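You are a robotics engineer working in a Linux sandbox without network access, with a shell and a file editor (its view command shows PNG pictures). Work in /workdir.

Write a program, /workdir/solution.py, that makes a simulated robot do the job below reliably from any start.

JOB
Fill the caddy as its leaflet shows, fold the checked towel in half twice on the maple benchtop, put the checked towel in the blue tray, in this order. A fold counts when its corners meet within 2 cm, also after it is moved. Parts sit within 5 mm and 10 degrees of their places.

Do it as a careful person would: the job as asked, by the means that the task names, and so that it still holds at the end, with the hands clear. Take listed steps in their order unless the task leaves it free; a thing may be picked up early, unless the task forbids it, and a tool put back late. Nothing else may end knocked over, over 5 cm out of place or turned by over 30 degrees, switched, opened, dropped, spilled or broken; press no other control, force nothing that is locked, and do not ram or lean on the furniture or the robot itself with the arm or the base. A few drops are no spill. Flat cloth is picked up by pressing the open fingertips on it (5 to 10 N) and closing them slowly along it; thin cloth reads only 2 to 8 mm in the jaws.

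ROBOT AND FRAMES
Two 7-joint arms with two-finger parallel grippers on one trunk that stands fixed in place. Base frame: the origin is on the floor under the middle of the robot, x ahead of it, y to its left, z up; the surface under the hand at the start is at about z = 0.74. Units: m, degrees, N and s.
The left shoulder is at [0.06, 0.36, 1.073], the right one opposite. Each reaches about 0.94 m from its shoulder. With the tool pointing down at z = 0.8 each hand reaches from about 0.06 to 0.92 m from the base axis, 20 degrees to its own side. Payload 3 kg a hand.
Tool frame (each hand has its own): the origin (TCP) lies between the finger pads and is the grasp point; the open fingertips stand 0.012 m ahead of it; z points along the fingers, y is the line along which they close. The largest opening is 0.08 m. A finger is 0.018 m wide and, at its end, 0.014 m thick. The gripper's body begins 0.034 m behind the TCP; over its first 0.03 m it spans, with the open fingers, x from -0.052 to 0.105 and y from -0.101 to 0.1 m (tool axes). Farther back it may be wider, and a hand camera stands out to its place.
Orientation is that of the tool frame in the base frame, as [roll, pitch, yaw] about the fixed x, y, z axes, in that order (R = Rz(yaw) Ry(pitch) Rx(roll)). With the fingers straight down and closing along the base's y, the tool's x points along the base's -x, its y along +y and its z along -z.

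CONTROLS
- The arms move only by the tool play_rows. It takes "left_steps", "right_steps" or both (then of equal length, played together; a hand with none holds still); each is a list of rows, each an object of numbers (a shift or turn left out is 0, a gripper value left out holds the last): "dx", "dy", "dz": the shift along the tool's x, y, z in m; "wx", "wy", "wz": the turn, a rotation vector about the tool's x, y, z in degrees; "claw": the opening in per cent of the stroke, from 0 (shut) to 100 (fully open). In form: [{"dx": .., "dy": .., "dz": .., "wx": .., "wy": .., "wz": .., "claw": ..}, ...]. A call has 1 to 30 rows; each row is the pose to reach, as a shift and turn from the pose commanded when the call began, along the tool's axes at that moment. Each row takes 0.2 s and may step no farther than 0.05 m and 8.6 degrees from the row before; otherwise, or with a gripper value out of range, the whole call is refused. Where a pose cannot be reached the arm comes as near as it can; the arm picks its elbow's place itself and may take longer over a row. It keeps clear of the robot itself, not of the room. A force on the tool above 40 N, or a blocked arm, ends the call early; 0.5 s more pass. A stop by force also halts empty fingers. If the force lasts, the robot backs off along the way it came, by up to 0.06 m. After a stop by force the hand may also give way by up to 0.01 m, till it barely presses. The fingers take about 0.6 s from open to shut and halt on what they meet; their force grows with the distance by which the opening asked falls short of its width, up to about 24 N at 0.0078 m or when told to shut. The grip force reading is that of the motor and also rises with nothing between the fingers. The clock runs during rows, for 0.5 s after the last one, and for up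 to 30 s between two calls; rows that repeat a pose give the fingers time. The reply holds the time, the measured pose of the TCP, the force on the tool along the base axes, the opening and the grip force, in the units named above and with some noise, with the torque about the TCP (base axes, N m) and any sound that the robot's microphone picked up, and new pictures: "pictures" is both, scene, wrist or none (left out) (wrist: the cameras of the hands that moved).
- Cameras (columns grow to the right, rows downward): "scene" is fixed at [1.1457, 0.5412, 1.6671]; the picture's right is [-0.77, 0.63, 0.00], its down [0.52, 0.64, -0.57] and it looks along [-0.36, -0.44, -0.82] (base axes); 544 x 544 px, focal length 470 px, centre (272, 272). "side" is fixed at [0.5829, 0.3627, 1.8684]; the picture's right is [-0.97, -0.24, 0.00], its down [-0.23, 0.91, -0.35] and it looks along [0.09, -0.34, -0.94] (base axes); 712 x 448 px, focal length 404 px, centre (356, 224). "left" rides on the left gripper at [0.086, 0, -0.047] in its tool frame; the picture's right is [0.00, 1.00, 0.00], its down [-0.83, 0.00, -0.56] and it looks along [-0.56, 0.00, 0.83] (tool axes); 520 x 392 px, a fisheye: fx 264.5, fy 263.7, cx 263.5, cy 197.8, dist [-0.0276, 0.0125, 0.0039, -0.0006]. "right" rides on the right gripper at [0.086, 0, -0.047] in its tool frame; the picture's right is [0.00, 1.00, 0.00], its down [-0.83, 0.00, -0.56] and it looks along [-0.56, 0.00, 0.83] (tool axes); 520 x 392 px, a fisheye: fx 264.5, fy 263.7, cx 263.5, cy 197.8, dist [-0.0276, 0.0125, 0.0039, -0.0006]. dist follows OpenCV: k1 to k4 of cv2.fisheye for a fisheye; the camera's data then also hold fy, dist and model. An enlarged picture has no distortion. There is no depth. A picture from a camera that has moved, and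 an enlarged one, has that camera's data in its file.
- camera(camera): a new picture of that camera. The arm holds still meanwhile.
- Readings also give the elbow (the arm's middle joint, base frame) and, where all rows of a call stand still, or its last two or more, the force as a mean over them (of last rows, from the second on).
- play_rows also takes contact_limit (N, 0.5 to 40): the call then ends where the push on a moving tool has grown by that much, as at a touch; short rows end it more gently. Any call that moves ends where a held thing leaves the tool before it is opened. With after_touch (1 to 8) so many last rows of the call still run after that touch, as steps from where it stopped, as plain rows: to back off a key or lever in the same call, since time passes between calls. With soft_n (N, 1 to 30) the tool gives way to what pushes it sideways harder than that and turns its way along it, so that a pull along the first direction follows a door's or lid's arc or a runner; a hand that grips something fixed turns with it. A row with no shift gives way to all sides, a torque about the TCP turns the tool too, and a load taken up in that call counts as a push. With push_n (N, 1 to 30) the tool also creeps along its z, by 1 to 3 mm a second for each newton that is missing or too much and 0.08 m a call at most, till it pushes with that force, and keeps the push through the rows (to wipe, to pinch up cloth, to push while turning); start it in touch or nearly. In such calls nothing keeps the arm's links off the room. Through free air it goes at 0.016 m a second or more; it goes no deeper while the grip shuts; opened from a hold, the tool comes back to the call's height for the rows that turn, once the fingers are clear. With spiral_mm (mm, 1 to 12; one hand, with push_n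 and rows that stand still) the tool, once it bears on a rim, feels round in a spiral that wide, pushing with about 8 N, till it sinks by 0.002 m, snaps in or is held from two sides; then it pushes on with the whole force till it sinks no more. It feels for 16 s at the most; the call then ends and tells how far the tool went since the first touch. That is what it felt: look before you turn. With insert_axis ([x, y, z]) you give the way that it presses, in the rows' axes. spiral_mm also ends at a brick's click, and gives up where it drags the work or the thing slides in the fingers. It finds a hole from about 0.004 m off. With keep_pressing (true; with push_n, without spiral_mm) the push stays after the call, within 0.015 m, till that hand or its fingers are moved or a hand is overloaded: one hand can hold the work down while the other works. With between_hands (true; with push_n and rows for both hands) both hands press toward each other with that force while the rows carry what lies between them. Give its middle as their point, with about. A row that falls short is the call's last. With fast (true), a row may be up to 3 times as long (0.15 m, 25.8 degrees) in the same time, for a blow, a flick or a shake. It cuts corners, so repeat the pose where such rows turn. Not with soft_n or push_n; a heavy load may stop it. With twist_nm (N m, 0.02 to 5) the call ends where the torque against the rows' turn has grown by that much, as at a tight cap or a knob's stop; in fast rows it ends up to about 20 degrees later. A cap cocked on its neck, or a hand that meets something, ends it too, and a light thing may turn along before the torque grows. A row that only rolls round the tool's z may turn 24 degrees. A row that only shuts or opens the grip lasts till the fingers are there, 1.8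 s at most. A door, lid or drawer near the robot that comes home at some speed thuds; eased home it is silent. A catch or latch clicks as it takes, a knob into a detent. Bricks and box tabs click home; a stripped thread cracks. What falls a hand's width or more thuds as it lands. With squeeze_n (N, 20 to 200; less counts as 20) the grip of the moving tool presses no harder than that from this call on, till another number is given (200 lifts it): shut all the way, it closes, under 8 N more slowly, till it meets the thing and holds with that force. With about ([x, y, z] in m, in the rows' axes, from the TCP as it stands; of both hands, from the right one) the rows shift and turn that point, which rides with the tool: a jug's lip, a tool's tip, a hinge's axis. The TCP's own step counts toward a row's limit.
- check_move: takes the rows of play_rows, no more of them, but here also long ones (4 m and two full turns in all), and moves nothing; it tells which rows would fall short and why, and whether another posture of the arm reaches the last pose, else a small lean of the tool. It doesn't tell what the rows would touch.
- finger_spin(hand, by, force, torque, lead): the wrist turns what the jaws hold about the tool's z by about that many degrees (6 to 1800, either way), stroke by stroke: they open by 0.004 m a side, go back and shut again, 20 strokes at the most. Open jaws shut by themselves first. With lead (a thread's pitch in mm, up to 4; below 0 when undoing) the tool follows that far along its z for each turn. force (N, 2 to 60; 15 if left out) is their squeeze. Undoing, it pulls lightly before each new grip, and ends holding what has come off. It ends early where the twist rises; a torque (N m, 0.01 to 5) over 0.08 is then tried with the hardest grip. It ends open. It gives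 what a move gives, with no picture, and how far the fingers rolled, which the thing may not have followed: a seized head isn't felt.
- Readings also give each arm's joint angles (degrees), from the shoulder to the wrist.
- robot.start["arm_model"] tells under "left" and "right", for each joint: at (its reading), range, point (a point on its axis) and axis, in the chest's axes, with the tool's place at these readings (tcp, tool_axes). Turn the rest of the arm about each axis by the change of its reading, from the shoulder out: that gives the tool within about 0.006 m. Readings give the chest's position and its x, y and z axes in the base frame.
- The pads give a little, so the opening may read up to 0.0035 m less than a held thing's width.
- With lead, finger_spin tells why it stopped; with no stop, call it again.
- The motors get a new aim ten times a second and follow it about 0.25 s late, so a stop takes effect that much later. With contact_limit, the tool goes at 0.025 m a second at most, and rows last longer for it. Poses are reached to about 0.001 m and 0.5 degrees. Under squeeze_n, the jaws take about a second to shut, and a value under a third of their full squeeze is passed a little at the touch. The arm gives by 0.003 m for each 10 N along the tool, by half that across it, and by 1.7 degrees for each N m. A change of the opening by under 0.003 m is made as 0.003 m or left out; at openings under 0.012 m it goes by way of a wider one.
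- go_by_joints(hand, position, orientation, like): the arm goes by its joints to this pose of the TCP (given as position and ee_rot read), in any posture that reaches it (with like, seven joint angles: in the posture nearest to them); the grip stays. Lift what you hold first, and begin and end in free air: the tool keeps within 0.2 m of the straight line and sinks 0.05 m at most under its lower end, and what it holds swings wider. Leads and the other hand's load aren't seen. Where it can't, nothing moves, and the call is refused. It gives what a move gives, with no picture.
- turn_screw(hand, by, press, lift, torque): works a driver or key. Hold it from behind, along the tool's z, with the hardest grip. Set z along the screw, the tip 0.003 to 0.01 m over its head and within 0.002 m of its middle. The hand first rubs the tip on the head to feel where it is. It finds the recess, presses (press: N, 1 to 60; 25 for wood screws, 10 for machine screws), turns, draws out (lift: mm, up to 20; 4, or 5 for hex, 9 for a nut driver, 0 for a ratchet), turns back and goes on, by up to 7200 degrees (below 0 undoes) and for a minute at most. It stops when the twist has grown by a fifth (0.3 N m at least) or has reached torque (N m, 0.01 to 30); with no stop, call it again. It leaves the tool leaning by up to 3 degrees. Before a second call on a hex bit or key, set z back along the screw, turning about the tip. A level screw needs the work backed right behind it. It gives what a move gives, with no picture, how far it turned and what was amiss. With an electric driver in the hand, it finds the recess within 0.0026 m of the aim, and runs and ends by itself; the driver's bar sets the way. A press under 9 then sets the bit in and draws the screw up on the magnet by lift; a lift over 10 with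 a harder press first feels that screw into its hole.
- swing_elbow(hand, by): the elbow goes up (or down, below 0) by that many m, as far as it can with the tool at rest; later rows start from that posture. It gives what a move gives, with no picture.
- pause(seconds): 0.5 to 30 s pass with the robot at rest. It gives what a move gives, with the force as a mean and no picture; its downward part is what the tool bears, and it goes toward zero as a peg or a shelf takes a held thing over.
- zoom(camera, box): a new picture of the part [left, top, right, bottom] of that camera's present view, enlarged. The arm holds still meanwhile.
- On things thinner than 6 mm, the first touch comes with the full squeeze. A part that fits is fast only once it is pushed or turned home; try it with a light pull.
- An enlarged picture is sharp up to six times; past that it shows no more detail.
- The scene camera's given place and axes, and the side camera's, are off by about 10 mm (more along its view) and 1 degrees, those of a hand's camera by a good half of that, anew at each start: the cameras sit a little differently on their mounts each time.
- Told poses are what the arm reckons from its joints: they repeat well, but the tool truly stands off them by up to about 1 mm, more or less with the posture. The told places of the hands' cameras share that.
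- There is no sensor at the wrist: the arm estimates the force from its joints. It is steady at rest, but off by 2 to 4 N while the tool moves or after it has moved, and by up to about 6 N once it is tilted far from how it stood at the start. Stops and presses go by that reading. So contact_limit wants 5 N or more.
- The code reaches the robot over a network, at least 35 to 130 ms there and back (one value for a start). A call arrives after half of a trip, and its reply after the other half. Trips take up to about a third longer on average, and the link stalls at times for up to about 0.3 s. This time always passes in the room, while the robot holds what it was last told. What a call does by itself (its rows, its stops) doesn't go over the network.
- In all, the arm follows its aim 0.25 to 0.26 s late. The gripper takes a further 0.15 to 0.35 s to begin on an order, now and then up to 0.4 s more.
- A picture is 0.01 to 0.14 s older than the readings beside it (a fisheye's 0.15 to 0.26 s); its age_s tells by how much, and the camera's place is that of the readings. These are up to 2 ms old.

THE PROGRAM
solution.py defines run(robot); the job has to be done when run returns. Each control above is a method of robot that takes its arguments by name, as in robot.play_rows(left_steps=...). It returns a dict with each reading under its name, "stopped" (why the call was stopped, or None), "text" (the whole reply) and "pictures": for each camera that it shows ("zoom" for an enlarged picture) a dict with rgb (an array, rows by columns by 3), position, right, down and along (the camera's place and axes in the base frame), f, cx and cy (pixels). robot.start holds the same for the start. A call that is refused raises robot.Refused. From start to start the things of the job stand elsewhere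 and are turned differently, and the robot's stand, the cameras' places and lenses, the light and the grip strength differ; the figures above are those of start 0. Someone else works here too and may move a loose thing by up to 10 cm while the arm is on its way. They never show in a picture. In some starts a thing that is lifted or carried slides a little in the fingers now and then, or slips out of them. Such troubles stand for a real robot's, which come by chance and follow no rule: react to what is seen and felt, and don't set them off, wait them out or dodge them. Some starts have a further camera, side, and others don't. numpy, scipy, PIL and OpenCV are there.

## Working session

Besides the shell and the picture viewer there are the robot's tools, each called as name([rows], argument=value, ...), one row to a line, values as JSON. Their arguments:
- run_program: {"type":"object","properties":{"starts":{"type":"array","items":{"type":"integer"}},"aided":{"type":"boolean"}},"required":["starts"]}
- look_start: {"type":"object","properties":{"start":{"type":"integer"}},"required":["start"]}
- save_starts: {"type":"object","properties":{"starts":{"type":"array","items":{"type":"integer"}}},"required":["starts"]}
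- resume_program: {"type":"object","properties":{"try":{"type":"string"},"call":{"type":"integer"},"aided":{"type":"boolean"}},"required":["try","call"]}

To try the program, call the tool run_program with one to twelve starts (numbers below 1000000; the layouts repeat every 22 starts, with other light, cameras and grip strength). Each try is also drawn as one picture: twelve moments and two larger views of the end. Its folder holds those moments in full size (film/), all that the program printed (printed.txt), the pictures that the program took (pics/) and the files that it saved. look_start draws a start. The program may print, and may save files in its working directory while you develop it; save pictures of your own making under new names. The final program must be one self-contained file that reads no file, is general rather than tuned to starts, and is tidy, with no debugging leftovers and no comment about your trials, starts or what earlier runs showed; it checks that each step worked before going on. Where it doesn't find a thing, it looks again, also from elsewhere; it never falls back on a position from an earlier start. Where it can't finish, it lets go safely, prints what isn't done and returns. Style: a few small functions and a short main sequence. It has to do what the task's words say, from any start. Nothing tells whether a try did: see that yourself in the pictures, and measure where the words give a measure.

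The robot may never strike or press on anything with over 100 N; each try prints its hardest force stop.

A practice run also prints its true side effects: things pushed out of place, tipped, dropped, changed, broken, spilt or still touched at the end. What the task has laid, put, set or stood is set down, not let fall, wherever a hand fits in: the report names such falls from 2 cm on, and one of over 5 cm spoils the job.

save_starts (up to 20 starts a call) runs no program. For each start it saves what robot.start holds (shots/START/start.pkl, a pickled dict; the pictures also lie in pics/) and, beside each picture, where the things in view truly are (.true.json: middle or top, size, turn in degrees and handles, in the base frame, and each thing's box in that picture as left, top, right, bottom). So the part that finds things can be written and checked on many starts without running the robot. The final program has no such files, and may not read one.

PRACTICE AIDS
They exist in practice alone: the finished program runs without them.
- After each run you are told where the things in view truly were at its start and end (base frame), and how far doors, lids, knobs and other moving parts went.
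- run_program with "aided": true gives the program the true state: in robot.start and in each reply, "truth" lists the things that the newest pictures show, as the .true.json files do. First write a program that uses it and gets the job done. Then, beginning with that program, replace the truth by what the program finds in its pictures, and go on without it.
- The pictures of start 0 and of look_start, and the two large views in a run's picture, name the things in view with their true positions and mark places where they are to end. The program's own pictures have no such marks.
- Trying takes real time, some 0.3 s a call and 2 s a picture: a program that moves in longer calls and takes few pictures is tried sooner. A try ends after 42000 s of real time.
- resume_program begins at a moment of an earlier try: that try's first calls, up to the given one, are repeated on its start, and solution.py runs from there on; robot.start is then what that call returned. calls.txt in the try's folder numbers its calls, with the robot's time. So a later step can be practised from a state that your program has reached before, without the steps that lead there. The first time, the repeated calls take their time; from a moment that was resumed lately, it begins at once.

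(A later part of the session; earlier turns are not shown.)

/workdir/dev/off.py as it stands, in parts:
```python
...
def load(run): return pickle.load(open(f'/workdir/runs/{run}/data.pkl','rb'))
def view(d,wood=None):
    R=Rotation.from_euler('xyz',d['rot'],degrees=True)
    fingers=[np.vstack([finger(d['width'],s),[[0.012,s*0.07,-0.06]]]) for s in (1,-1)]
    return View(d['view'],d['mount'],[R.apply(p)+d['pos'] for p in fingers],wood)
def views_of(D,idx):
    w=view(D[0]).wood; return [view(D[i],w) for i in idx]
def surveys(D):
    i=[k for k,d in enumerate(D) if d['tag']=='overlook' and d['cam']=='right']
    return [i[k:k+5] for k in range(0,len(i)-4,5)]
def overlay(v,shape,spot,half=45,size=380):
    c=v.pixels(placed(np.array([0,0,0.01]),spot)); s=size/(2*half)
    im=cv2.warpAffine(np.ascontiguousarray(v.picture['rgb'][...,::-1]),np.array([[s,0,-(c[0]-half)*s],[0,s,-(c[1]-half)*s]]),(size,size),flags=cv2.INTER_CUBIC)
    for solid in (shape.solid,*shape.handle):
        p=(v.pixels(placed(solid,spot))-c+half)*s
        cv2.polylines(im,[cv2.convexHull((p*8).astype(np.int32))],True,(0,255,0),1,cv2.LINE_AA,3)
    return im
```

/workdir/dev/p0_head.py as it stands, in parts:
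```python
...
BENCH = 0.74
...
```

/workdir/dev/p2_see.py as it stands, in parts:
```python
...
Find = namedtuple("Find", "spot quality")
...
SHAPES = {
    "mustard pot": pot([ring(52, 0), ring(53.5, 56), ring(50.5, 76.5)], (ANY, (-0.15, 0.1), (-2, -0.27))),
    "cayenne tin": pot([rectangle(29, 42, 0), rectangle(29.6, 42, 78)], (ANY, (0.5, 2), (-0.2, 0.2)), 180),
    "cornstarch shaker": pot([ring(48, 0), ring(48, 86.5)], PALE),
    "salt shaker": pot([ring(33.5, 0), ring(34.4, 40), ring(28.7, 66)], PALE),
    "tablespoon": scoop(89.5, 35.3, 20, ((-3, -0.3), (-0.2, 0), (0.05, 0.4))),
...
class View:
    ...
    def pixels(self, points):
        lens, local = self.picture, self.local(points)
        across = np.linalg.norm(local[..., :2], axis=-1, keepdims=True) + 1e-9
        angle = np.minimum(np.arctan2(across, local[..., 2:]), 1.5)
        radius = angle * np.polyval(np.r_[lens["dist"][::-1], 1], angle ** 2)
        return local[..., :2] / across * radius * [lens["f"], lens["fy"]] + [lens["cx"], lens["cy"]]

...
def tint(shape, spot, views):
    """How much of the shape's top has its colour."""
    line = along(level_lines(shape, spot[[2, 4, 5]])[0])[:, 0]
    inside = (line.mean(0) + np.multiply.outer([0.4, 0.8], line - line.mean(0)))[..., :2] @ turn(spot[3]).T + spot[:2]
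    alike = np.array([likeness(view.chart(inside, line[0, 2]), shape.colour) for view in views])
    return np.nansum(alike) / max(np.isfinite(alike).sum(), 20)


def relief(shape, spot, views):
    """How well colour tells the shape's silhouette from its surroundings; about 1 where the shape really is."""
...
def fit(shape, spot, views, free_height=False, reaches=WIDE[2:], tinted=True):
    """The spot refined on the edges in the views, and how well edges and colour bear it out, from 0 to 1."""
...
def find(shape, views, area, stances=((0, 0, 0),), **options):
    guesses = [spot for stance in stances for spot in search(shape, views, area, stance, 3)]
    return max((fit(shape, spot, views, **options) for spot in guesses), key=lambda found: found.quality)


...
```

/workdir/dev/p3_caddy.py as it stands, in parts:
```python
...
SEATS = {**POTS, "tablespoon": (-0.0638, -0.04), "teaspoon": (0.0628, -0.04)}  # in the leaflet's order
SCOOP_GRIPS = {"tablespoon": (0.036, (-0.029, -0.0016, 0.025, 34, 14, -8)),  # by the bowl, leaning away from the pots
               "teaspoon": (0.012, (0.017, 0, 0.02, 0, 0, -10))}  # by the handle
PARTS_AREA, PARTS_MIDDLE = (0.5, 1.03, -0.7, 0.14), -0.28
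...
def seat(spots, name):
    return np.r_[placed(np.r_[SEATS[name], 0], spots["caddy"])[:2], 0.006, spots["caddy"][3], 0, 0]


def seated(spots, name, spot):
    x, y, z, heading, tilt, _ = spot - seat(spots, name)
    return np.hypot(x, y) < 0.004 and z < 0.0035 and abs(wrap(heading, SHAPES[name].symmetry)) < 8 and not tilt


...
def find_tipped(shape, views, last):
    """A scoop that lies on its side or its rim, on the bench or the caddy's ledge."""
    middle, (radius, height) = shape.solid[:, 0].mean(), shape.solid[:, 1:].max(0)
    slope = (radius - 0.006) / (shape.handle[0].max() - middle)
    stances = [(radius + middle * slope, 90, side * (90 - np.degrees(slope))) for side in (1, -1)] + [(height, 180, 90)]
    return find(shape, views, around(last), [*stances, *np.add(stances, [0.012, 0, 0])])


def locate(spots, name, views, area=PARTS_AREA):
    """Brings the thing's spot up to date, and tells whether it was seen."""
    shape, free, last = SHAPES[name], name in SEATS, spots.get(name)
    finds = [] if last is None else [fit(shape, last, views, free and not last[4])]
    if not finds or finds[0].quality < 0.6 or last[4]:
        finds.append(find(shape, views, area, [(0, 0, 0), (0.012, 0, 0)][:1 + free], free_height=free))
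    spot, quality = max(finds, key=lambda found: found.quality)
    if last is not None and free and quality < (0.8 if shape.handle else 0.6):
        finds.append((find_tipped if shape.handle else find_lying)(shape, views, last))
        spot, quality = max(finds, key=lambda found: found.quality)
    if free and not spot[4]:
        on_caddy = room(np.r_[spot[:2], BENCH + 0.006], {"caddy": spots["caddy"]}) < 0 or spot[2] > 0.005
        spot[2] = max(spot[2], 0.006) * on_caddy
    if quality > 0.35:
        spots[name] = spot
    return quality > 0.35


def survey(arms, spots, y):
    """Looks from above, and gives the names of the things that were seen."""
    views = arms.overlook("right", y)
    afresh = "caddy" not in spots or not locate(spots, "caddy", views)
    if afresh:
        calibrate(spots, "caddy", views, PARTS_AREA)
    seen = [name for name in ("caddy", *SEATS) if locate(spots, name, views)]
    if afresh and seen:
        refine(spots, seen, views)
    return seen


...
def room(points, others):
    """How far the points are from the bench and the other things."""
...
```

```bash
cd /workdir && cat dev/off.py; echo ------; cat dev/x15.py; echo ------; cat dev/x6.py; echo ------; cat dev/dbg.py; echo ------; cat dev/st.sh; echo ------; cat dev/sum2.sh; awk 'length>120' dev/p[0-9]_*.py; ls dev | tr '\n' ' '; ls runs | tail -30 | tr '\n' ' '
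```

```text
# offline helpers on logged runs
import sys,glob,pickle,json,re,os,time
os.environ['OMP_NUM_THREADS']=os.environ['OPENBLAS_NUM_THREADS']='1'
from multiprocessing import Pool
for f in sorted(glob.glob('/workdir/dev/p[0-4]_*.py')): exec(open(f).read())
cv2.setNumThreads(1); np.set_printoptions(precision=3,suppress=True,linewidth=200)
def load(run): return pickle.load(open(f'/workdir/runs/{run}/data.pkl','rb'))
def view(d,wood=None):
    R=Rotation.from_euler('xyz',d['rot'],degrees=True)
    fingers=[np.vstack([finger(d['width'],s),[[0.012,s*0.07,-0.06]]]) for s in (1,-1)]
    return View(d['view'],d['mount'],[R.apply(p)+d['pos'] for p in fingers],wood)
def views_of(D,idx):
    w=view(D[0]).wood; return [view(D[i],w) for i in idx]
def surveys(D):
    i=[k for k,d in enumerate(D) if d['tag']=='overlook' and d['cam']=='right']
    return [i[k:k+5] for k in range(0,len(i)-4,5)]
def overlay(v,shape,spot,half=45,size=380):
    c=v.pixels(placed(np.array([0,0,0.01]),spot)); s=size/(2*half)
    im=cv2.warpAffine(np.ascontiguousarray(v.picture['rgb'][...,::-1]),np.array([[s,0,-(c[0]-half)*s],[0,s,-(c[1]-half)*s]]),(size,size),flags=cv2.INTER_CUBIC)
    for solid in (shape.solid,*shape.handle):
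        p=(v.pixels(placed(solid,spot))-c+half)*s
        cv2.polylines(im,[cv2.convexHull((p*8).astype(np.int32))],True,(0,255,0),1,cv2.LINE_AA,3)
    return im
------
# scoop drop harness: pots must be in already (or get put in). Drops scoops in odd poses, then lets fill_caddy recover.
import random
_move_part, _carry = move_part, carry
class Done(Exception): pass
def run(robot):
    global move_part
    rnd = random.Random(int(abs(robot.start['right_position'][1]) * 1e5) + SEED)
    arms, spots, todo = Arms(robot), {}, {name: list(kinds) for name, kinds in DROPS.items()}
    def move_part(arms, spots, name):
        global carry
        t = TRUTH.get(NAMES[name]); note('   STATE', name, spots[name], t and (t['centre'], t['yaw'], t['tilt']))
        carry = _carry
        if todo.get(name) and not spots[name][4]:
            def carry(arms, pose, width, lift):
                global carry
                carry, kind, here = _carry, todo[name].pop(0), arms.pose('right')
                arms.move({'right': [at_height(here, pose[2] + lift)]}, step=0.015)
                drop(arms, spots, name, kind, here, pose, lift, rnd)
                note('   DROP', name, kind, arms.pose('right')); arms.grip(['right'], 0.075); arms.call('pause', seconds=1)
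                raise Slip('harness drop')
        _move_part(arms, spots, name)
    if robot.start['t'] < 1:
        for hand in SIDE: arms.park(hand)
    else:
        survey(arms, spots, -0.28); todo = RESUMED
        for name in SEATS: spots.setdefault(name, np.r_[TRUTH[NAMES[name]]['centre'][:2], 0, 0, 0, 0])
    try: fill_caddy(arms, spots)
    except Mishap as m: print('FAILED', m)
def drop(arms, spots, name, kind, here, pose, lift, rnd):
    if kind == 'late':
        s = 1 - rnd.uniform(0.012, 0.05) / np.hypot(*(pose - here)[:2])
        to = at_height(here + s * (pose - here), pose[2] + lift) + [0, rnd.uniform(-.01, .01), 0, rnd.uniform(-15, 15), 0, 0]
    elif kind == 'high':
        arms.move({'right': [at_height(here, BENCH + 0.15), [0.66, -0.33, BENCH + 0.15, 90, 0, 0]]})
        to = np.array([0.66, -0.33, BENCH + 0.105, 90, rnd.uniform(-25, 25), rnd.uniform(68, 80)])
    else:
        heading = spots[name][3] if name not in POTS else here[3] + 90
        axis = np.r_[turn(heading)[:, 0], 0] * kind * rnd.choice((1, -1))
        e = (Rotation.from_rotvec(axis, degrees=True) * rotation(here)).as_euler('ZYX', degrees=True) - [180, 0, 180]
        to = np.r_[0.68, -0.33, BENCH + 0.08, here[3] + wrap(e[0] - here[3]), e[1], wrap(e[2])]
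        arms.move({'right': [np.r_[to[:3], here[3:]]]}, step=0.025)
    arms.move({'right': [to]}, step=0.025)
SEED, DROPS, ROUNDS = 0, {'tablespoon': ['late', 'high', 'late'], 'teaspoon': ['late', 'high', 'high', 'late']}, 24
RESUMED = {'teaspoon': [55, 55]}
------
for _n in ('spread', 'fold_forward', 'fold_sideways', 'take_stack', 'lay_in_tray'):
    trace(_n, lambda r, arms, *a: (snap(arms)[0], 'call', arms.n, arms.reading['t'], *spread_now(), corners_now()) if TRUTH else ('call', arms.n))
trace('fill_caddy', lambda r, arms, spots: ('call', arms.n, arms.reading['t'], spots['caddy'], arms.mounts['right'].round(5).tolist()))
trace('find_tray', lambda r, arms, spots: ('call', arms.n, spots['tray'], LASTQ, arms.mounts['left'].round(5).tolist()))
run = logged_run(run)
------
# ---------------- development logging ----------------
import pickle, time, functools
np.set_printoptions(precision=3, suppress=True, linewidth=200)
LOG, TRUTH, T0 = [], {}, time.time()
NAMES={'mustard pot':'wholegrain mustard pot','cayenne tin':'cayenne tin','cornstarch shaker':'cornstarch shaker','salt shaker':'small salt shaker','tablespoon':'tablespoon scoop','teaspoon':'teaspoon scoop','caddy':'seasoning caddy','tray':'blue tray'}
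NOTE = open('note.txt', 'w')
def note(*a):
    print(*a, file=NOTE, flush=True)
_call = Arms.call
def _logged(self, control, **k):
    import sys
    r = _call(self, control, **k)
    self.n = getattr(self, 'n', 0) + 1
    global ARMS; ARMS = self
    tr = r.get('truth') or []
    for t in (tr['things'] if isinstance(tr, dict) else tr): TRUTH[t['name']] = t
    who = []; f = sys._getframe(1)
    while f and len(who) < 6:
        if f.f_code.co_name not in ('wrapped', 'move', 'look', 'see_towel', 'front_corner', '<listcomp>', '<dictcomp>', '<genexpr>'): who.append(f.f_code.co_name)
        f = f.f_back
    if control == 'camera':
        h = k['camera']
        LOG.append(dict(n=self.n, tag=who[0], who=who, cam=h, view=r['pictures'][h], truth=dict(TRUTH), pos=self.reading[h+'_position'], rot=self.reading[h+'_ee_rot'], width=self.width(h), mount=self.mounts[h], reading={a: b for a, b in self.reading.items() if a not in ('pictures', 'truth', 'text')}))
        note(self.n, 'look', len(LOG) - 1, h, [w for w in who if w != 'lay_tail'][:2])
        if who[0] in ('fold_sideways', 'lay_in_tray'): note('   seen', len(LOG) - 1, corners_now())
    elif r.get('stopped') or 'spiral_mm' in k or 'push_n' in k:
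        note(self.n, r['t'], who[:2], (r.get('stopped') or '')[:110], r['text'][:400] if 'spiral_mm' in k else '')
    elif control == 'play_rows' and ('short' in r['text'] or 'reach' in r['text']): note(self.n, who[:2], 'TEXT', r['text'][:500])
    return r
Arms.call = _logged
_grip = Arms.grip
def _lg(self, hands, opening):
    _grip(self, hands, opening)
    if self.n > 100 or TOWEL_ONLY: note('   grip', opening, [self.width(h) for h in hands])
Arms.grip = _lg; TOWEL_ONLY = False
def trace(name, show):
    inner = globals()[name]
    def wrapped(*a, **k):
        try: r = inner(*a, **k)
        except Mishap as m:
            note('   !!', name, m); raise
        note('  ', name, *show(r, *a)); return r
    globals()[name] = wrapped
def versus(name, s):
    t = TRUTH.get(NAMES[name])
    if not t or s is None: return ''
    c = placed(np.array([0, 0, t['size'][2] / 2]), s)
    return 'err', ((c - t['centre']) * 1000).round(1).tolist(), round(wrap(s[3] - t['yaw'], SHAPES[name].symmetry), 1), t['tilt']
_fit = fit
def fit(*a, **k):
    global LASTQ
    r = _fit(*a, **k); LASTQ = round(r.quality, 2); return r
trace('locate', lambda r, spots, name, views, *a: (name, r, spots.get(name), round(_fit(SHAPES[name], spots[name], views).quality, 2) if name in spots else '', *versus(name, spots.get(name))))
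trace('confirm', lambda r, arms, name, spot: (name, LASTQ, ((r - spot)[:4] * [1000, 1000, 1000, 1]).round(1), *versus(name, r)))
trace('plan_move', lambda r, spots, name: (name, gripping(spots[name], r.pick), gripping(r.goal, r.put)))
trace('lower', lambda r, arms, *a: (round(r * 1000, 1), arms.width('right')))
class Png:
    def __init__(s, rgb): s.b = cv2.imencode('.png', np.ascontiguousarray(rgb, dtype=np.uint8))[1]
    def __reduce__(s): return eval, ("__import__('cv2').imdecode(b, 1)", {'b': s.b})
def logged_run(job):
    def run(robot):
        try: job(robot)
        finally:
            pickle.dump([{**d, 'view': {**d['view'], 'rgb': Png(d['view']['rgb'])}} for d in LOG], open('data.pkl', 'wb')); print('real', round(time.time() - T0), 'sim', ARMS.reading['t'])
    return run
def corners_now():
    t = TRUTH.get('checked towel')
    if not t: return ''
    c = np.array(t['own_corners']); flat = c.copy()
    over = (c[:, 0] < 0.53) & (c[:, 2] < 0.741)
    flat[over, 0] = 0.53 - np.hypot(0.53 - c[over, 0], 0.741 - c[over, 2]); flat[over, 2] = 0.741
    return np.round(flat * 1000).astype(int).tolist()
def spread_now():
    c = np.array(TRUTH['checked towel']['own_corners']); d = lambda i, j: int(round(1000 * np.linalg.norm(c[i] - c[j])))
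    return 'pairs', [d(0, 1), d(3, 2), d(0, 3), d(1, 2), d(0, 2), d(1, 3)], 'top', TRUTH['checked towel']['top_z']
if 'front_corner' in globals():
    trace('front_corner', lambda r, *a: ((r * 1000).round(1), corners_now()))
    trace('outermost', lambda r, *a: ((r * 1000).round(1), corners_now()))
    trace('free_lane', lambda r, *a: (np.array(r),))
    trace('pinch', lambda r, arms, hand, pose, *a: (r, pose, arms.width(hand), arms.pose(hand)[2]))
    def snap(arms):
        r = arms.call('zoom', camera='scene', box=[110, 120, 470, 480])
        LOG.append(dict(n=arms.n, tag='snap', cam='scene', view={'rgb': cv2.resize(r['pictures']['zoom']['rgb'], (520, 392), interpolation=cv2.INTER_AREA)}))
        return len(LOG) - 1, corners_now()
    trace('draw', lambda r, arms, *a: (arms.reading['t'], arms.width('left'), arms.width('right'), *(snap(arms) if SNAP else ())))
SNAP = False
------
#!/bin/bash
cd /workdir; for d in runs/$1_*; do echo "== $d"; grep -E 'STATE (t|.*9[0-9]\.)|STATE t|DROP|!! |^   lower|left the|^   confirm t' $d/note.txt | awk '/STATE/{if(l!=p)print l; p=l; gsub(/ +/," "); l=$0; next} /lower/{l=l" L"$2; next} /DROP/{l=l" DROP "$3; next} /!!/{l=l" !!"$2; next} /confirm/{l=l" q"$3; next} /left the/{l=l" SLIP"} END{print l}' | sed 's/STATE //; s/tablespoon/T/; s/teaspoon/t/' | awk '{k=$0; sub(/^[^(]*\(/,"",k); sub(/\).*/,"",k); c[k]++; if(c[k]<=2) print}' | cut -c1-170; done
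------
#!/bin/bash
cd /workdir; for d in runs/$1_*; do echo "== $(basename $d) $(cat $d/printed.txt | tr '\n' ' ' | cut -c1-400)"; awk '/^   lower/{printf "%s ",$2} END{print ""}' $d/note.txt; grep -E '!!|False|spiral|left the tool' $d/note.txt | cut -c1-160; echo "tail looks: $(grep -c 'look.*left.*drag' $d/note.txt)"; grep -E "^   (fold_forward|fold_sideways|lay_in_tray) " $d/note.txt | sed 's/pairs//' | cut -c4-170; done
base.py cloth0.py cloth1.py cloth2.py crop.py dbg.py dm.py e1.py e10.py e11.py e12.py e13.py e14.py e15.py e16.py e17.py e18.py e19.py e2.py e20.py e21.py e22.py e23.py e24.py e25.py e26.py e27.py e28.py e29.py e3.py e30.py e31.py e32.py e33.py e34.py e35.py e36.py e4.py e5.py e6.py e7.py e8.py e9.py ends.py k2.py kin.py known.py mk.sh mont.py mounts.pkl off.py old_p2_085.txt old_p3_085.txt old_p4_067.txt old_p4_080.txt old_p4_085.txt ortho.py ortho1.py ortho2.py p0_head.py p1_arms.py p2_see.py p3_caddy.py p4_towel.py p5_main.py plan1.py res.py res87.pkl see.py set87.pkl st.sh stacks.py sum.sh sum2.sh t1.py t10.py t11.py t12.py t13.py t14.py t15.py t16.py t17.py t18.py t19.py t2.py t20.py t21.py t22.py t23.py t24.py t25.py t26.py t27.py t28.py t29.py t3.py t30.py t4.py t5.py t6.py t7.py t8.py t9.py tails.py top.py x1.py x10.py x11.py x12.py x13.py x14.py x15.py x2.py x3.py x4.py x5.py x6.py x7.py x8.py x9.py xr.py 084_start1113 084_start1114 084_start1115 084_start1116 084_start1117 084_start1118 084_start1119 084_start1120 084_start1121 085_start2200 085_start2211 085_start2212 085_start2213 085_start2214 085_start2215 085_start2216 085_start2217 085_start2218 085_start2219 085_start2220 085_start2221 086_start2216 087_start1 087_start10 087_start2 087_start4 087_start5 087_start7 087_start8 087_start9 
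```

```bash
cd /workdir && cat > dev/t31.py <<'E'
exec(open('/workdir/dev/off.py').read())
def job(run):
    D=load(run); S=surveys(D); out=[run]
    spots={}
    v=views_of(D,S[0]); t=time.time()
    q=[]
    for n in ('caddy',*SEATS):
        ok=locate(spots,n,v); q.append(round(fit(SHAPES[n],spots[n],v).quality,2) if ok else None)
    out.append(('first',q,[round(spots[n][2]*1000) for n in SEATS if n in spots],round(time.time()-t)))
    if len(S)>1:
        v=views_of(D,S[-1]); t=time.time(); locate(spots,'caddy',v)
        for n in SEATS: spots[n]=seat(spots,n)
        q=[]
        for n in SEATS:
            ok=locate(spots,n,v); q.append((round(fit(SHAPES[n],spots[n],v).quality,2) if ok else None, int(seated(spots,n,spots[n])), round(spots[n][2]*1000,1)))
        out.append(('last',q,round(time.time()-t)))
    return out
runs=sorted(os.path.basename(r) for a in sys.argv[1:] for r in glob.glob(f'/workdir/runs/{a}*'))
with Pool(2) as p:
    for o in p.imap(job,runs): print(*o,flush=True)
E
python dev/t31.py 085 2>&1 | sed 's/np.float64//g' | cut -c1-330
```

```text
085_start2200 ('first', [(0.75), (0.84), (0.88), (0.76), (0.77), (0.86), (0.79)], [0, 0, 0, 0, 0, 0], 24) ('last', [((0.69), 1, (6.0)), ((0.78), 1, (6.2)), ((0.73), 1, (6.0)), ((0.68), 1, (6.0)), ((0.6), 1, (6.0)), ((0.43), 1, (6.0))], 34)
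085_start2211 ('first', [(0.72), (0.78), (0.9), (0.8), (0.82), (0.84), (0.74)], [0, 0, 0, 0, 0, 0], 24) ('last', [((0.71), 1, (6.0)), ((0.7), 1, (6.0)), ((0.71), 1, (6.0)), ((0.61), 1, (6.0)), ((0.58), 1, (6.0)), ((0.42), 0, (27.0))], 33)
085_start2212 ('first', [(0.76), (0.79), (0.8), (0.71), (0.92), (0.81), (0.76)], [0, 0, 0, 0, 0, 0], 26) ('last', [((0.73), 1, (6.0)), ((0.74), 1, (6.0)), ((0.75), 1, (6.0)), ((0.59), 1, (6.0)), ((0.63), 1, (6.0)), ((0.46), 1, (6.0))], 35)
085_start2213 ('first', [(0.73), (0.81), (0.77), (0.75), (0.85), (0.84), (0.82)], [0, 0, 0, 0, 0, 0], 27) ('last', [((0.66), 1, (6.0)), ((0.73), 1, (6.0)), ((0.67), 1, (6.0)), ((0.75), 1, (6.0)), ((0.6), 1, (6.0)), ((0.46), 1, (6.0))], 34)
085_start2214 ('first', [(0.71), (0.79), (0.91), (0.75), (0.86), (0.82), (0.67)], [0, 0, 0, 0, 0, 0], 27) ('last', [((0.68), 1, (6.0)), ((0.75), 1, (6.0)), ((0.7), 1, (6.0)), ((0.68), 1, (6.0)), ((0.67), 1, (6.0)), ((0.47), 0, (27.0))], 32)
085_start2215 ('first', [(0.73), (0.85), (0.81), (0.84), (0.88), (0.87), (0.65)], [0, 0, 0, 0, 0, 0], 26) ('last', [((0.68), 1, (6.0)), ((0.79), 1, (6.0)), ((0.69), 1, (6.0)), ((0.73), 1, (6.0)), ((0.64), 1, (6.0)), ((0.5), 1, (6.0))], 34)
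085_start2216 ('first', [(0.72), (0.86), (0.76), (0.78), (0.93), (0.88), (0.87)], [0, 0, 0, 0, 0, 0], 25) ('last', [((0.71), 1, (6.0)), ((0.83), 1, (6.2)), ((0.68), 1, (6.0)), ((0.69), 1, (6.0)), ((0.4), 0, (32.0)), ((0.88), 0, (0.0))], 30)
085_start2217 ('first', [(0.76), (0.88), (0.9), (0.85), (0.9), (0.91), (0.73)], [0, 0, 0, 0, 0, 0], 25) ('last', [((0.71), 1, (6.0)), ((0.8), 1, (6.3)), ((0.73), 1, (6.7)), ((0.74), 1, (6.3)), ((0.75), 1, (6.0)), ((0.57), 1, (6.0))], 34)
085_start2218 ('first', [(0.7), (0.85), (0.85), (0.83), (0.92), (0.92), (0.48)], [0, 0, 0, 0, 0, 0], 22) ('last', [((0.49), 1, (6.0)), ((0.64), 1, (6.0)), ((0.59), 1, (6.0)), ((0.77), 1, (6.0)), ((0.57), 1, (6.0)), ((0.49), 1, (6.0))], 48)
085_start2219 ('first', [(0.79), (0.83), (0.83), (0.78), (0.91), (0.89), (0.84)], [0, 0, 0, 0, 0, 0], 22) ('last', [((0.66), 1, (6.0)), ((0.76), 1, (6.0)), ((0.72), 1, (6.0)), ((0.79), 1, (6.0)), ((0.65), 1, (6.0)), ((0.52), 1, (6.0))], 33)
085_start2220 ('first', [(0.76), (0.84), (0.82), (0.85), (0.82), (0.84), (0.58)], [0, 0, 0, 0, 0, 0], 24) ('last', [((0.65), 1, (6.0)), ((0.74), 1, (6.0)), ((0.65), 1, (6.0)), ((0.75), 1, (6.0)), ((0.65), 1, (6.0)), ((0.5), 1, (6.0))], 28)
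085_start2221 ('first', [(0.76), (0.82), (0.93), (0.81), (0.8), (0.82), (0.77)], [0, 0, 0, 0, 0, 0], 23) ('last', [((0.66), 1, (6.0)), ((0.74), 1, (6.0)), ((0.69), 1, (6.0)), ((0.78), 1, (6.0)), ((0.86), 0, (13.2)), ((0.82), 0, (0.0))], 22)
```

```bash
cd /workdir && cat > dev/t32.py <<'E'
exec(open('/workdir/dev/off.py').read())
def parts(n,s,v): return np.array([fit(SHAPES[n],s,v,tinted=False).quality, tint(SHAPES[n],s,v), relief(SHAPES[n],s,v)]).round(2)
def job(run):
    D=load(run); S=surveys(D); out=[run]; ims=[]
    spots={}
    v=views_of(D,S[-1]); locate(spots,'caddy',v)
    for n in ('tablespoon','teaspoon'):
        s=fit(SHAPES[n],seat(spots,n),v,True).spot; out.append(parts(n,s,v)); 
        if n=='teaspoon':
            f=find_tipped(SHAPES[n],v,s); out+=['alt',f.spot[2:],parts(n,f.spot,v)]
            ims=[overlay(x,SHAPES[n],s,40,240) for x in v]
    v=views_of(D,S[0]); locate(spots,'caddy',v); locate(spots,n,v); out+=['first',spots[n][:2],parts(n,spots[n],v)]
    return out,ims
runs=sorted(os.path.basename(r) for a in sys.argv[1:] for r in glob.glob(f'/workdir/runs/{a}*'))
rows=[]
with Pool(2) as p:
    for o,ims in p.imap(job,runs): print(*o,flush=True); rows.append(np.hstack(ims))
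cv2.imwrite('/workdir/view/m.png',np.vstack(rows[:4]))
E
python dev/t32.py 085_start2200 085_start2211 085_start2214 085_start2218 085_start2220 085_start2219 2>&1 | cut -c1-250
```

```text
085_start2200 [0.62 1.   0.97] [0.55 0.78 0.8 ] alt [  0.027 175.922 180.     90.   ] [0.54 0.85 0.83] first [ 0.576 -0.168] [0.74 0.84 1.07]
085_start2211 [0.64 1.   0.97] [0.54 0.8  0.76] alt [  0.027 186.034 180.     90.   ] [0.5  0.85 0.85] first [ 0.647 -0.141] [0.7  0.84 1.08]
085_start2214 [0.68 1.   1.01] [0.57 0.87 0.82] alt [  0.027 190.738 180.     90.   ] [0.56 0.89 0.85] first [ 0.601 -0.09 ] [0.66 0.91 1.03]
085_start2218 [0.6  0.88 0.96] [0.55 0.87 0.88] alt [  0.027 179.087 180.     90.   ] [0.52 0.89 0.88] first [ 0.578 -0.042] [0.55 0.64 0.92]
085_start2219 [0.68 1.   1.01] [0.61 0.89 0.9 ] alt [  0.015 175.471 180.     90.   ] [0.5  0.89 0.69] first [ 0.582 -0.145] [0.77 0.92 1.07]
085_start2220 [0.67 1.   0.99] [0.61 0.85 0.85] alt [  0.027 171.655 180.     90.   ] [0.44 0.86 0.79] first [ 0.6   -0.104] [0.67 0.85 0.91]
```

View /workdir/view/m.png

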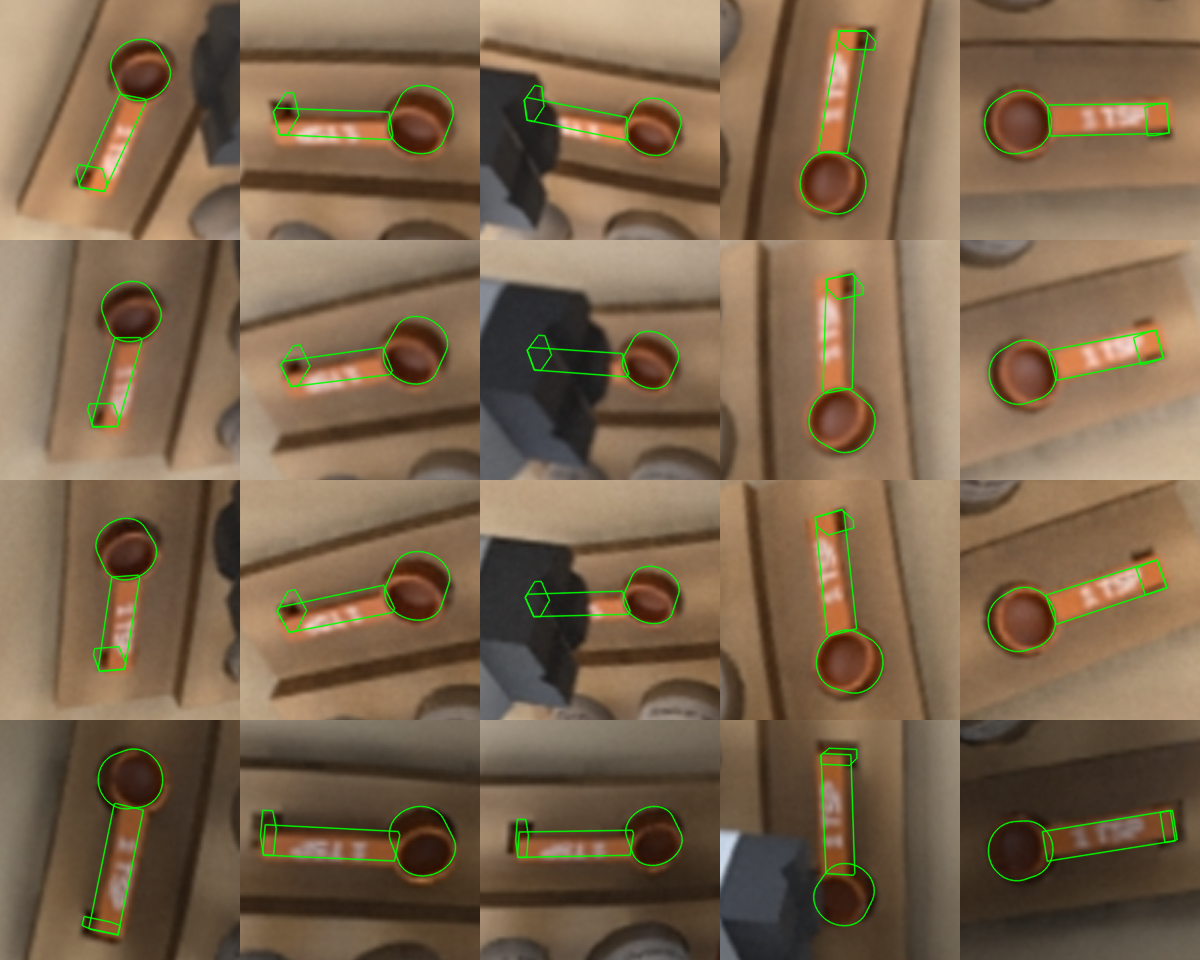

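```bash
cd /workdir && python - <<'E'
import re
s=open('dev/p3_caddy.py').read()
a=s.index('def locate('); b=s.index('def survey(')
new='''def locate(spots, name, views, area=PARTS_AREA):
    """Brings the thing's spot up to date, and tells whether it was seen. A pocket is allowed to hide some of a part."""
    def merit(found):
        return found.quality * (1.5 if free and seated(spots, name, found.spot) else 1)

    shape, free, last = SHAPES[name], name in SEATS, spots.get(name)
    best = Find(np.zeros(6), 0) if last is None else fit(shape, last, views, free and not last[4])
    if merit(best) < 0.6 or last[4]:
        best = max(best, find(shape, views, area, [(0, 0, 0), (0.012, 0, 0)][:1 + free], free_height=free), key=merit)
    if last is not None and free and merit(best) < (0.8 if shape.handle else 0.6):
        best = max(best, (find_tipped if shape.handle else find_lying)(shape, views, last), key=merit)
    if merit(best) < 0.35:
        return False
    spot = spots[name] = best.spot
    if free and not spot[4]:
        on_caddy = room(np.r_[spot[:2], BENCH + 0.006], {"caddy": spots["caddy"]}) < 0 or spot[2] > 0.005
        spot[2] = max(spot[2], 0.006) * on_caddy
    return True


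'''
open('dev/p3_caddy.py','w').write(s[:a]+new+s[b:])
E
awk 'length>120' dev/p[0-9]_*.py
cat > dev/t31.py <<'E'
exec(open('/workdir/dev/off.py').read())
def job(run):
    D=load(run); S=surveys(D); out=[run]
    spots={}
    v=views_of(D,S[0]); locate(spots,'caddy',v)
    for n in SCOOP_GRIPS:
        ok=locate(spots,n,v)
        if ok:
            f=find_tipped(SHAPES[n],v,spots[n])
            out.append('%s q%.2f z%d alt %.2f(%d,%d) |'%(n[:2],fit(SHAPES[n],spots[n],v,True).quality,spots[n][2]*1000,f.quality,f.spot[2]*1000,f.spot[4]))
        else: out.append(n+' UNSEEN')
    if len(S)>1:
        v=views_of(D,S[-1]); locate(spots,'caddy',v)
        for n in SCOOP_GRIPS:
            spots[n]=seat(spots,n); f=fit(SHAPES[n],spots[n],v,True)
            ok=locate(spots,n,v); out.append('%d%d q%.2f z%.1f'%(ok,seated(spots,n,spots[n]),f.quality,f.spot[2]*1000))
    return out
runs=sorted(os.path.basename(r) for a in sys.argv[1:] for r in glob.glob(f'/workdir/runs/{a}*'))
with Pool(2) as p:
    for o in p.imap(job,runs): print(*o,flush=True)
E
python dev/t31.py 084 085 2>&1 | cut -c1-200
```

```text
multiprocessing.pool.RemoteTraceback: 
"""
Traceback (most recent call last):
  File "/workdir/dev/t31.py", line 3, in job
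    D=load(run); S=surveys(D); out=[run]
  File "<string>", line 7, in load
FileNotFoundError: [Errno 2] No such file or directory: '/workdir/runs/084_start1111/data.pkl'
"""

The above exception was the direct cause of the following exception:

Traceback (most recent call last):
  File "/workdir/dev/t31.py", line 20, in <module>
    for o in p.imap(job,runs): print(*o,flush=True)
             ~~~~~~^^^^^^^^^^
FileNotFoundError: [Errno 2] No such file or directory: '/workdir/runs/084_start1111/data.pkl'
```

```bash
cd /workdir && ls runs/*/data.pkl | sed 's#runs/##; s#/data.pkl##' | tr '\n' ' ' | tail -c 1500; df -h . | tail -1; python dev/t31.py 085 087 2>&1 | cut -c1-200
```

```text
041_start3 041_start4 042_start10 042_start11 042_start12 042_start13 042_start15 042_start17 042_start19 042_start7 043_start10 043_start19 044_start10 044_start19 045_start1 045_start2 045_start3 045_start5 045_start7 046_start2 047_start2 048_start2 049_start2 050_start2 051_start1 052_start0 053_start0 054_start1 055_start19 056_start19 057_start19 058_start19 059_start19 060_start114 060_start120 061_start114 062_start120 063_start120 064_start120 065_start120 066_start114 066_start131 066_start147 066_start151 067_start114 067_start147 067_start3 068_start3 069_start3 070_start3 071_start114 071_start138 071_start139 071_start147 071_start149 071_start151 072_start114 073_start3 074_start131 075_start114 075_start151 075_start220 075_start221 075_start225 075_start230 076_start222 076_start229 076_start231 076_start236 076_start240 076_start241 077_start221 078_start114 079_start114 080_start1101 080_start1103 080_start1104 080_start1105 080_start1106 080_start1107 080_start1108 080_start1109 081_start1101 081_start1105 081_start1108 081_start1110 082_start1101 082_start1105 082_start1110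 083_start1100 083_start1101 083_start1103 083_start1105 083_start1108 083_start1110 084_start1116 084_start1121 085_start2200 085_start2211 085_start2212 085_start2213 085_start2214 085_start2215 085_start2216 085_start2217 085_start2218 085_start2219 085_start2220 085_start2221 086_start2216 087_start1 087_start10 087_start2 087_start4 087_start5 087_start7 087_start8 087_start9 /dev/vda        252G  5.1G   77G   7% /
Still running in the background as job /tmp/bash_jobs.1000/1146c0670a00 (pid 5017).
```

```bash
tail -20 /tmp/bash_jobs.1000/1146c0670a00/stdout | cut -c1-200
```

```text
085_start2200 ta q0.84 z0 alt 0.57(20,180) | te q0.81 z0 alt 0.52(15,180) | 11 q0.60 z3.7 11 q0.45 z3.1
085_start2211 ta q0.81 z0 alt 0.48(20,180) | te q0.74 z0 alt 0.48(27,180) | 11 q0.63 z3.4 11 q0.41 z1.5
085_start2212 ta q0.80 z0 alt 0.51(20,180) | te q0.77 z0 alt 0.43(27,180) | 11 q0.64 z5.3 11 q0.45 z4.3
085_start2213 ta q0.82 z0 alt 0.57(20,180) | te q0.83 z0 alt 0.58(15,180) | 11 q0.64 z3.6 11 q0.45 z3.6
085_start2214 ta q0.83 z0 alt 0.54(20,180) | te q0.68 z0 alt 0.48(9,90) | 11 q0.69 z4.3 11 q0.46 z3.8
085_start2215 ta q0.87 z0 alt 0.49(20,180) | te q0.65 z0 alt 0.42(15,180) | 11 q0.68 z5.0 11 q0.51 z3.7
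085_start2216 ta q0.89 z0 alt 0.54(20,180) | te q0.86 z0 alt 0.56(15,180) | 10 q0.26 z11.6 10 q0.00 z1.2
085_start2217 ta q0.92 z0 alt 0.64(20,180) | te q0.75 z0 alt 0.54(15,180) | 11 q0.75 z5.6 11 q0.59 z4.9
085_start2218 ta q0.92 z0 alt 0.52(20,180) | te q0.48 z0 alt 0.28(15,180) | 11 q0.57 z5.2 11 q0.49 z6.0
085_start2219 ta q0.90 z0 alt 0.54(20,180) | te q0.86 z0 alt 0.57(15,180) | 11 q0.69 z3.7 11 q0.53 z3.4
085_start2220 ta q0.84 z0 alt 0.59(20,180) | te q0.59 z0 alt 0.45(9,90) | 11 q0.67 z3.8 11 q0.52 z3.6
085_start2221 ta q0.83 z0 alt 0.55(20,180) | te q0.79 z0 alt 0.55(15,180) | 10 q0.00 z11.9 10 q0.00 z6.6
087_start1 ta q0.80 z0 alt 0.51(20,180) | te q0.74 z0 alt 0.43(27,180) | 10 q0.00 z5.6 10 q0.00 z6.2
087_start10 ta q0.90 z0 alt 0.57(20,180) | te q0.85 z0 alt 0.56(15,180) | 11 q0.68 z4.8 10 q0.00 z10.4
087_start2 ta q0.90 z0 alt 0.55(20,180) | te q0.78 z0 alt 0.56(15,180) | 11 q0.66 z4.9 10 q0.00 z2.5
087_start4 ta q0.79 z0 alt 0.55(20,180) | te q0.78 z0 alt 0.52(15,180) | 11 q0.53 z3.8 10 q0.00 z3.0
087_start5 ta q0.90 z0 alt 0.63(20,180) | te q0.89 z0 alt 0.54(15,180) | 10 q0.03 z-8.3 10 q0.00 z4.0
087_start7 ta q0.87 z0 alt 0.44(20,180) | te q0.48 z0 alt 0.49(15,180) | 11 q0.52 z4.1 10 q0.04 z-2.6
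087_start8 ta q0.87 z0 alt 0.61(20,180) | te q0.76 z0 alt 0.59(15,180) | 11 q0.66 z5.7 01 q0.00 z8.2
087_start9 ta q0.84 z0 alt 0.53(20,180) | te q0.74 z0 alt 0.56(15,180) | 11 q0.64 z4.6 11 q0.48 z3.8
```

```bash
cd /workdir && cat > dev/t33.py <<'E'
exec(open('/workdir/dev/off.py').read())
def parts(n,s,v): return np.array([fit(SHAPES[n],s,v,tinted=False).quality, tint(SHAPES[n],s,v), relief(SHAPES[n],s,v)]).round(2)
def job(run):
    D=load(run); S=surveys(D); out=[run]; spots={}; n='teaspoon'
    v=views_of(D,S[0]); locate(spots,'caddy',v); locate(spots,n,v); s=fit(SHAPES[n],spots[n],v,True).spot
    out+=[s,parts(n,s,v),[parts(n,s,[x]) for x in v]]
    t=D[S[0][-1]]['truth'].get('teaspoon scoop'); out.append(t and (t['centre'],t['yaw']))
    return out,[overlay(x,SHAPES[n],s,40,240) for x in v]
runs=sys.argv[1:]
rows=[]
with Pool(2) as p:
    for o,ims in p.imap(job,runs): print(*o,flush=True); rows.append(np.hstack(ims))
cv2.imwrite('/workdir/view/m.png',np.vstack(rows[:4]))
E
python dev/t33.py 087_start7 085_start2218 085_start2220 2>&1 | cut -c1-350
```

```text
087_start7 [  0.663  -0.042  -0.002 253.031   0.      0.   ] [0.5  0.76 0.99] [array([0.69, 0.98, 1.09]), array([0.66, 0.96, 1.09]), array([0.66, 1.  , 1.12]), array([0.33, 0.  , 0.57]), array([0.6 , 0.8 , 1.03])] ([0.662, -0.043, 0.748], -107.0)
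085_start2218 [  0.578  -0.042  -0.001 247.379   0.      0.   ] [0.54 0.65 0.88] [array([0.76, 0.97, 1.06]), array([0., 0., 0.]), array([0.75, 0.99, 1.09]), array([0.12, 0.  , 0.38]), array([0.3 , 0.  , 0.94])] None
085_start2220 [  0.6    -0.104  -0.001 246.782   0.      0.   ] [0.68 0.85 0.88] [array([0.65, 0.84, 0.63]), array([0., 0., 0.]), array([0.79, 0.86, 1.04]), array([0.68, 0.86, 0.99]), array([0.56, 0.  , 0.88])] None
```

View /workdir/view/m.png

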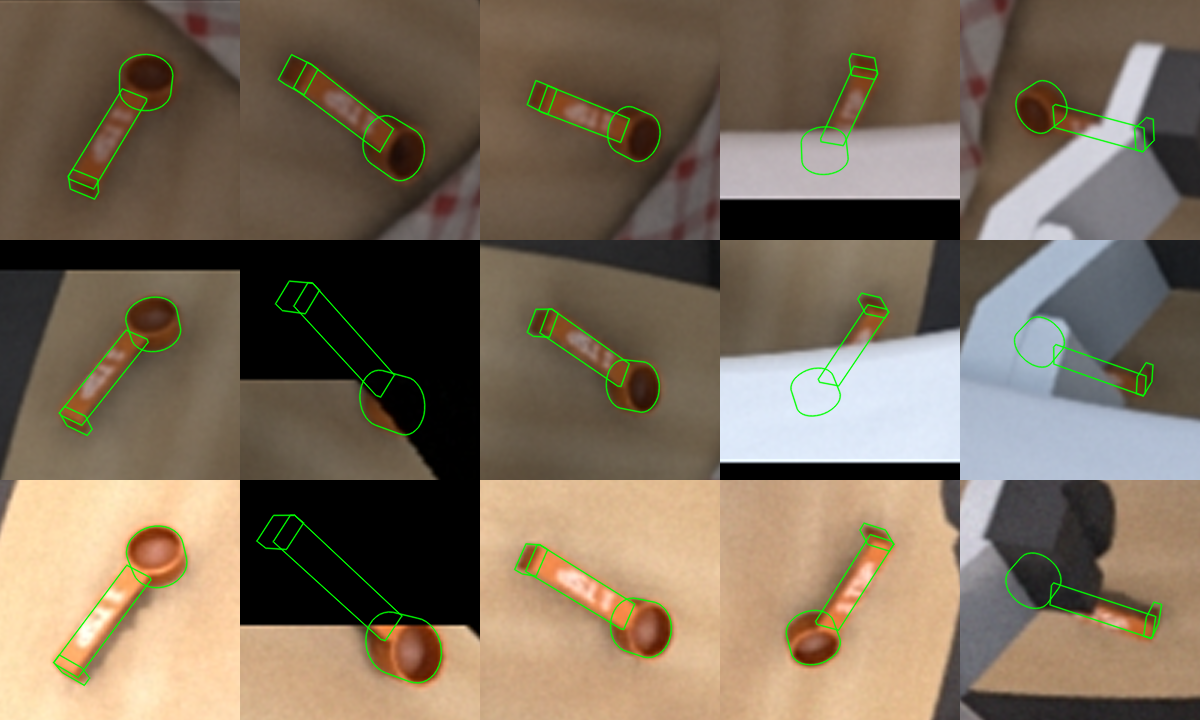

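```bash
cd /workdir && cat > dev/t34.py <<'E'
exec(open('/workdir/dev/off.py').read())
ims=[]
for run in ('087_start7','085_start2218','085_start2220','085_start2213'):
    D=load(run); d=D[3]; v=view(d)
    R=Rotation.from_euler('xyz',d['rot'],degrees=True)
    im=np.ascontiguousarray(v.picture['rgb'][...,::-1]).copy()
    m=~np.isfinite(v.logs[...,0]); im[m]=im[m]*0.6+[0,0,80]
    p=v.pixels(R.apply([[0.02,y,-0.034] for y in np.linspace(-.1,.1,21)])+d['pos'])
    cv2.polylines(im,[p.astype(np.int32)],False,(0,255,0),1)
    ims.append(im)
cv2.imwrite('/workdir/view/m.png',np.vstack([np.hstack(ims[:2]),np.hstack(ims[2:])]))
E
python dev/t34.py
```

```text
(no output)
```

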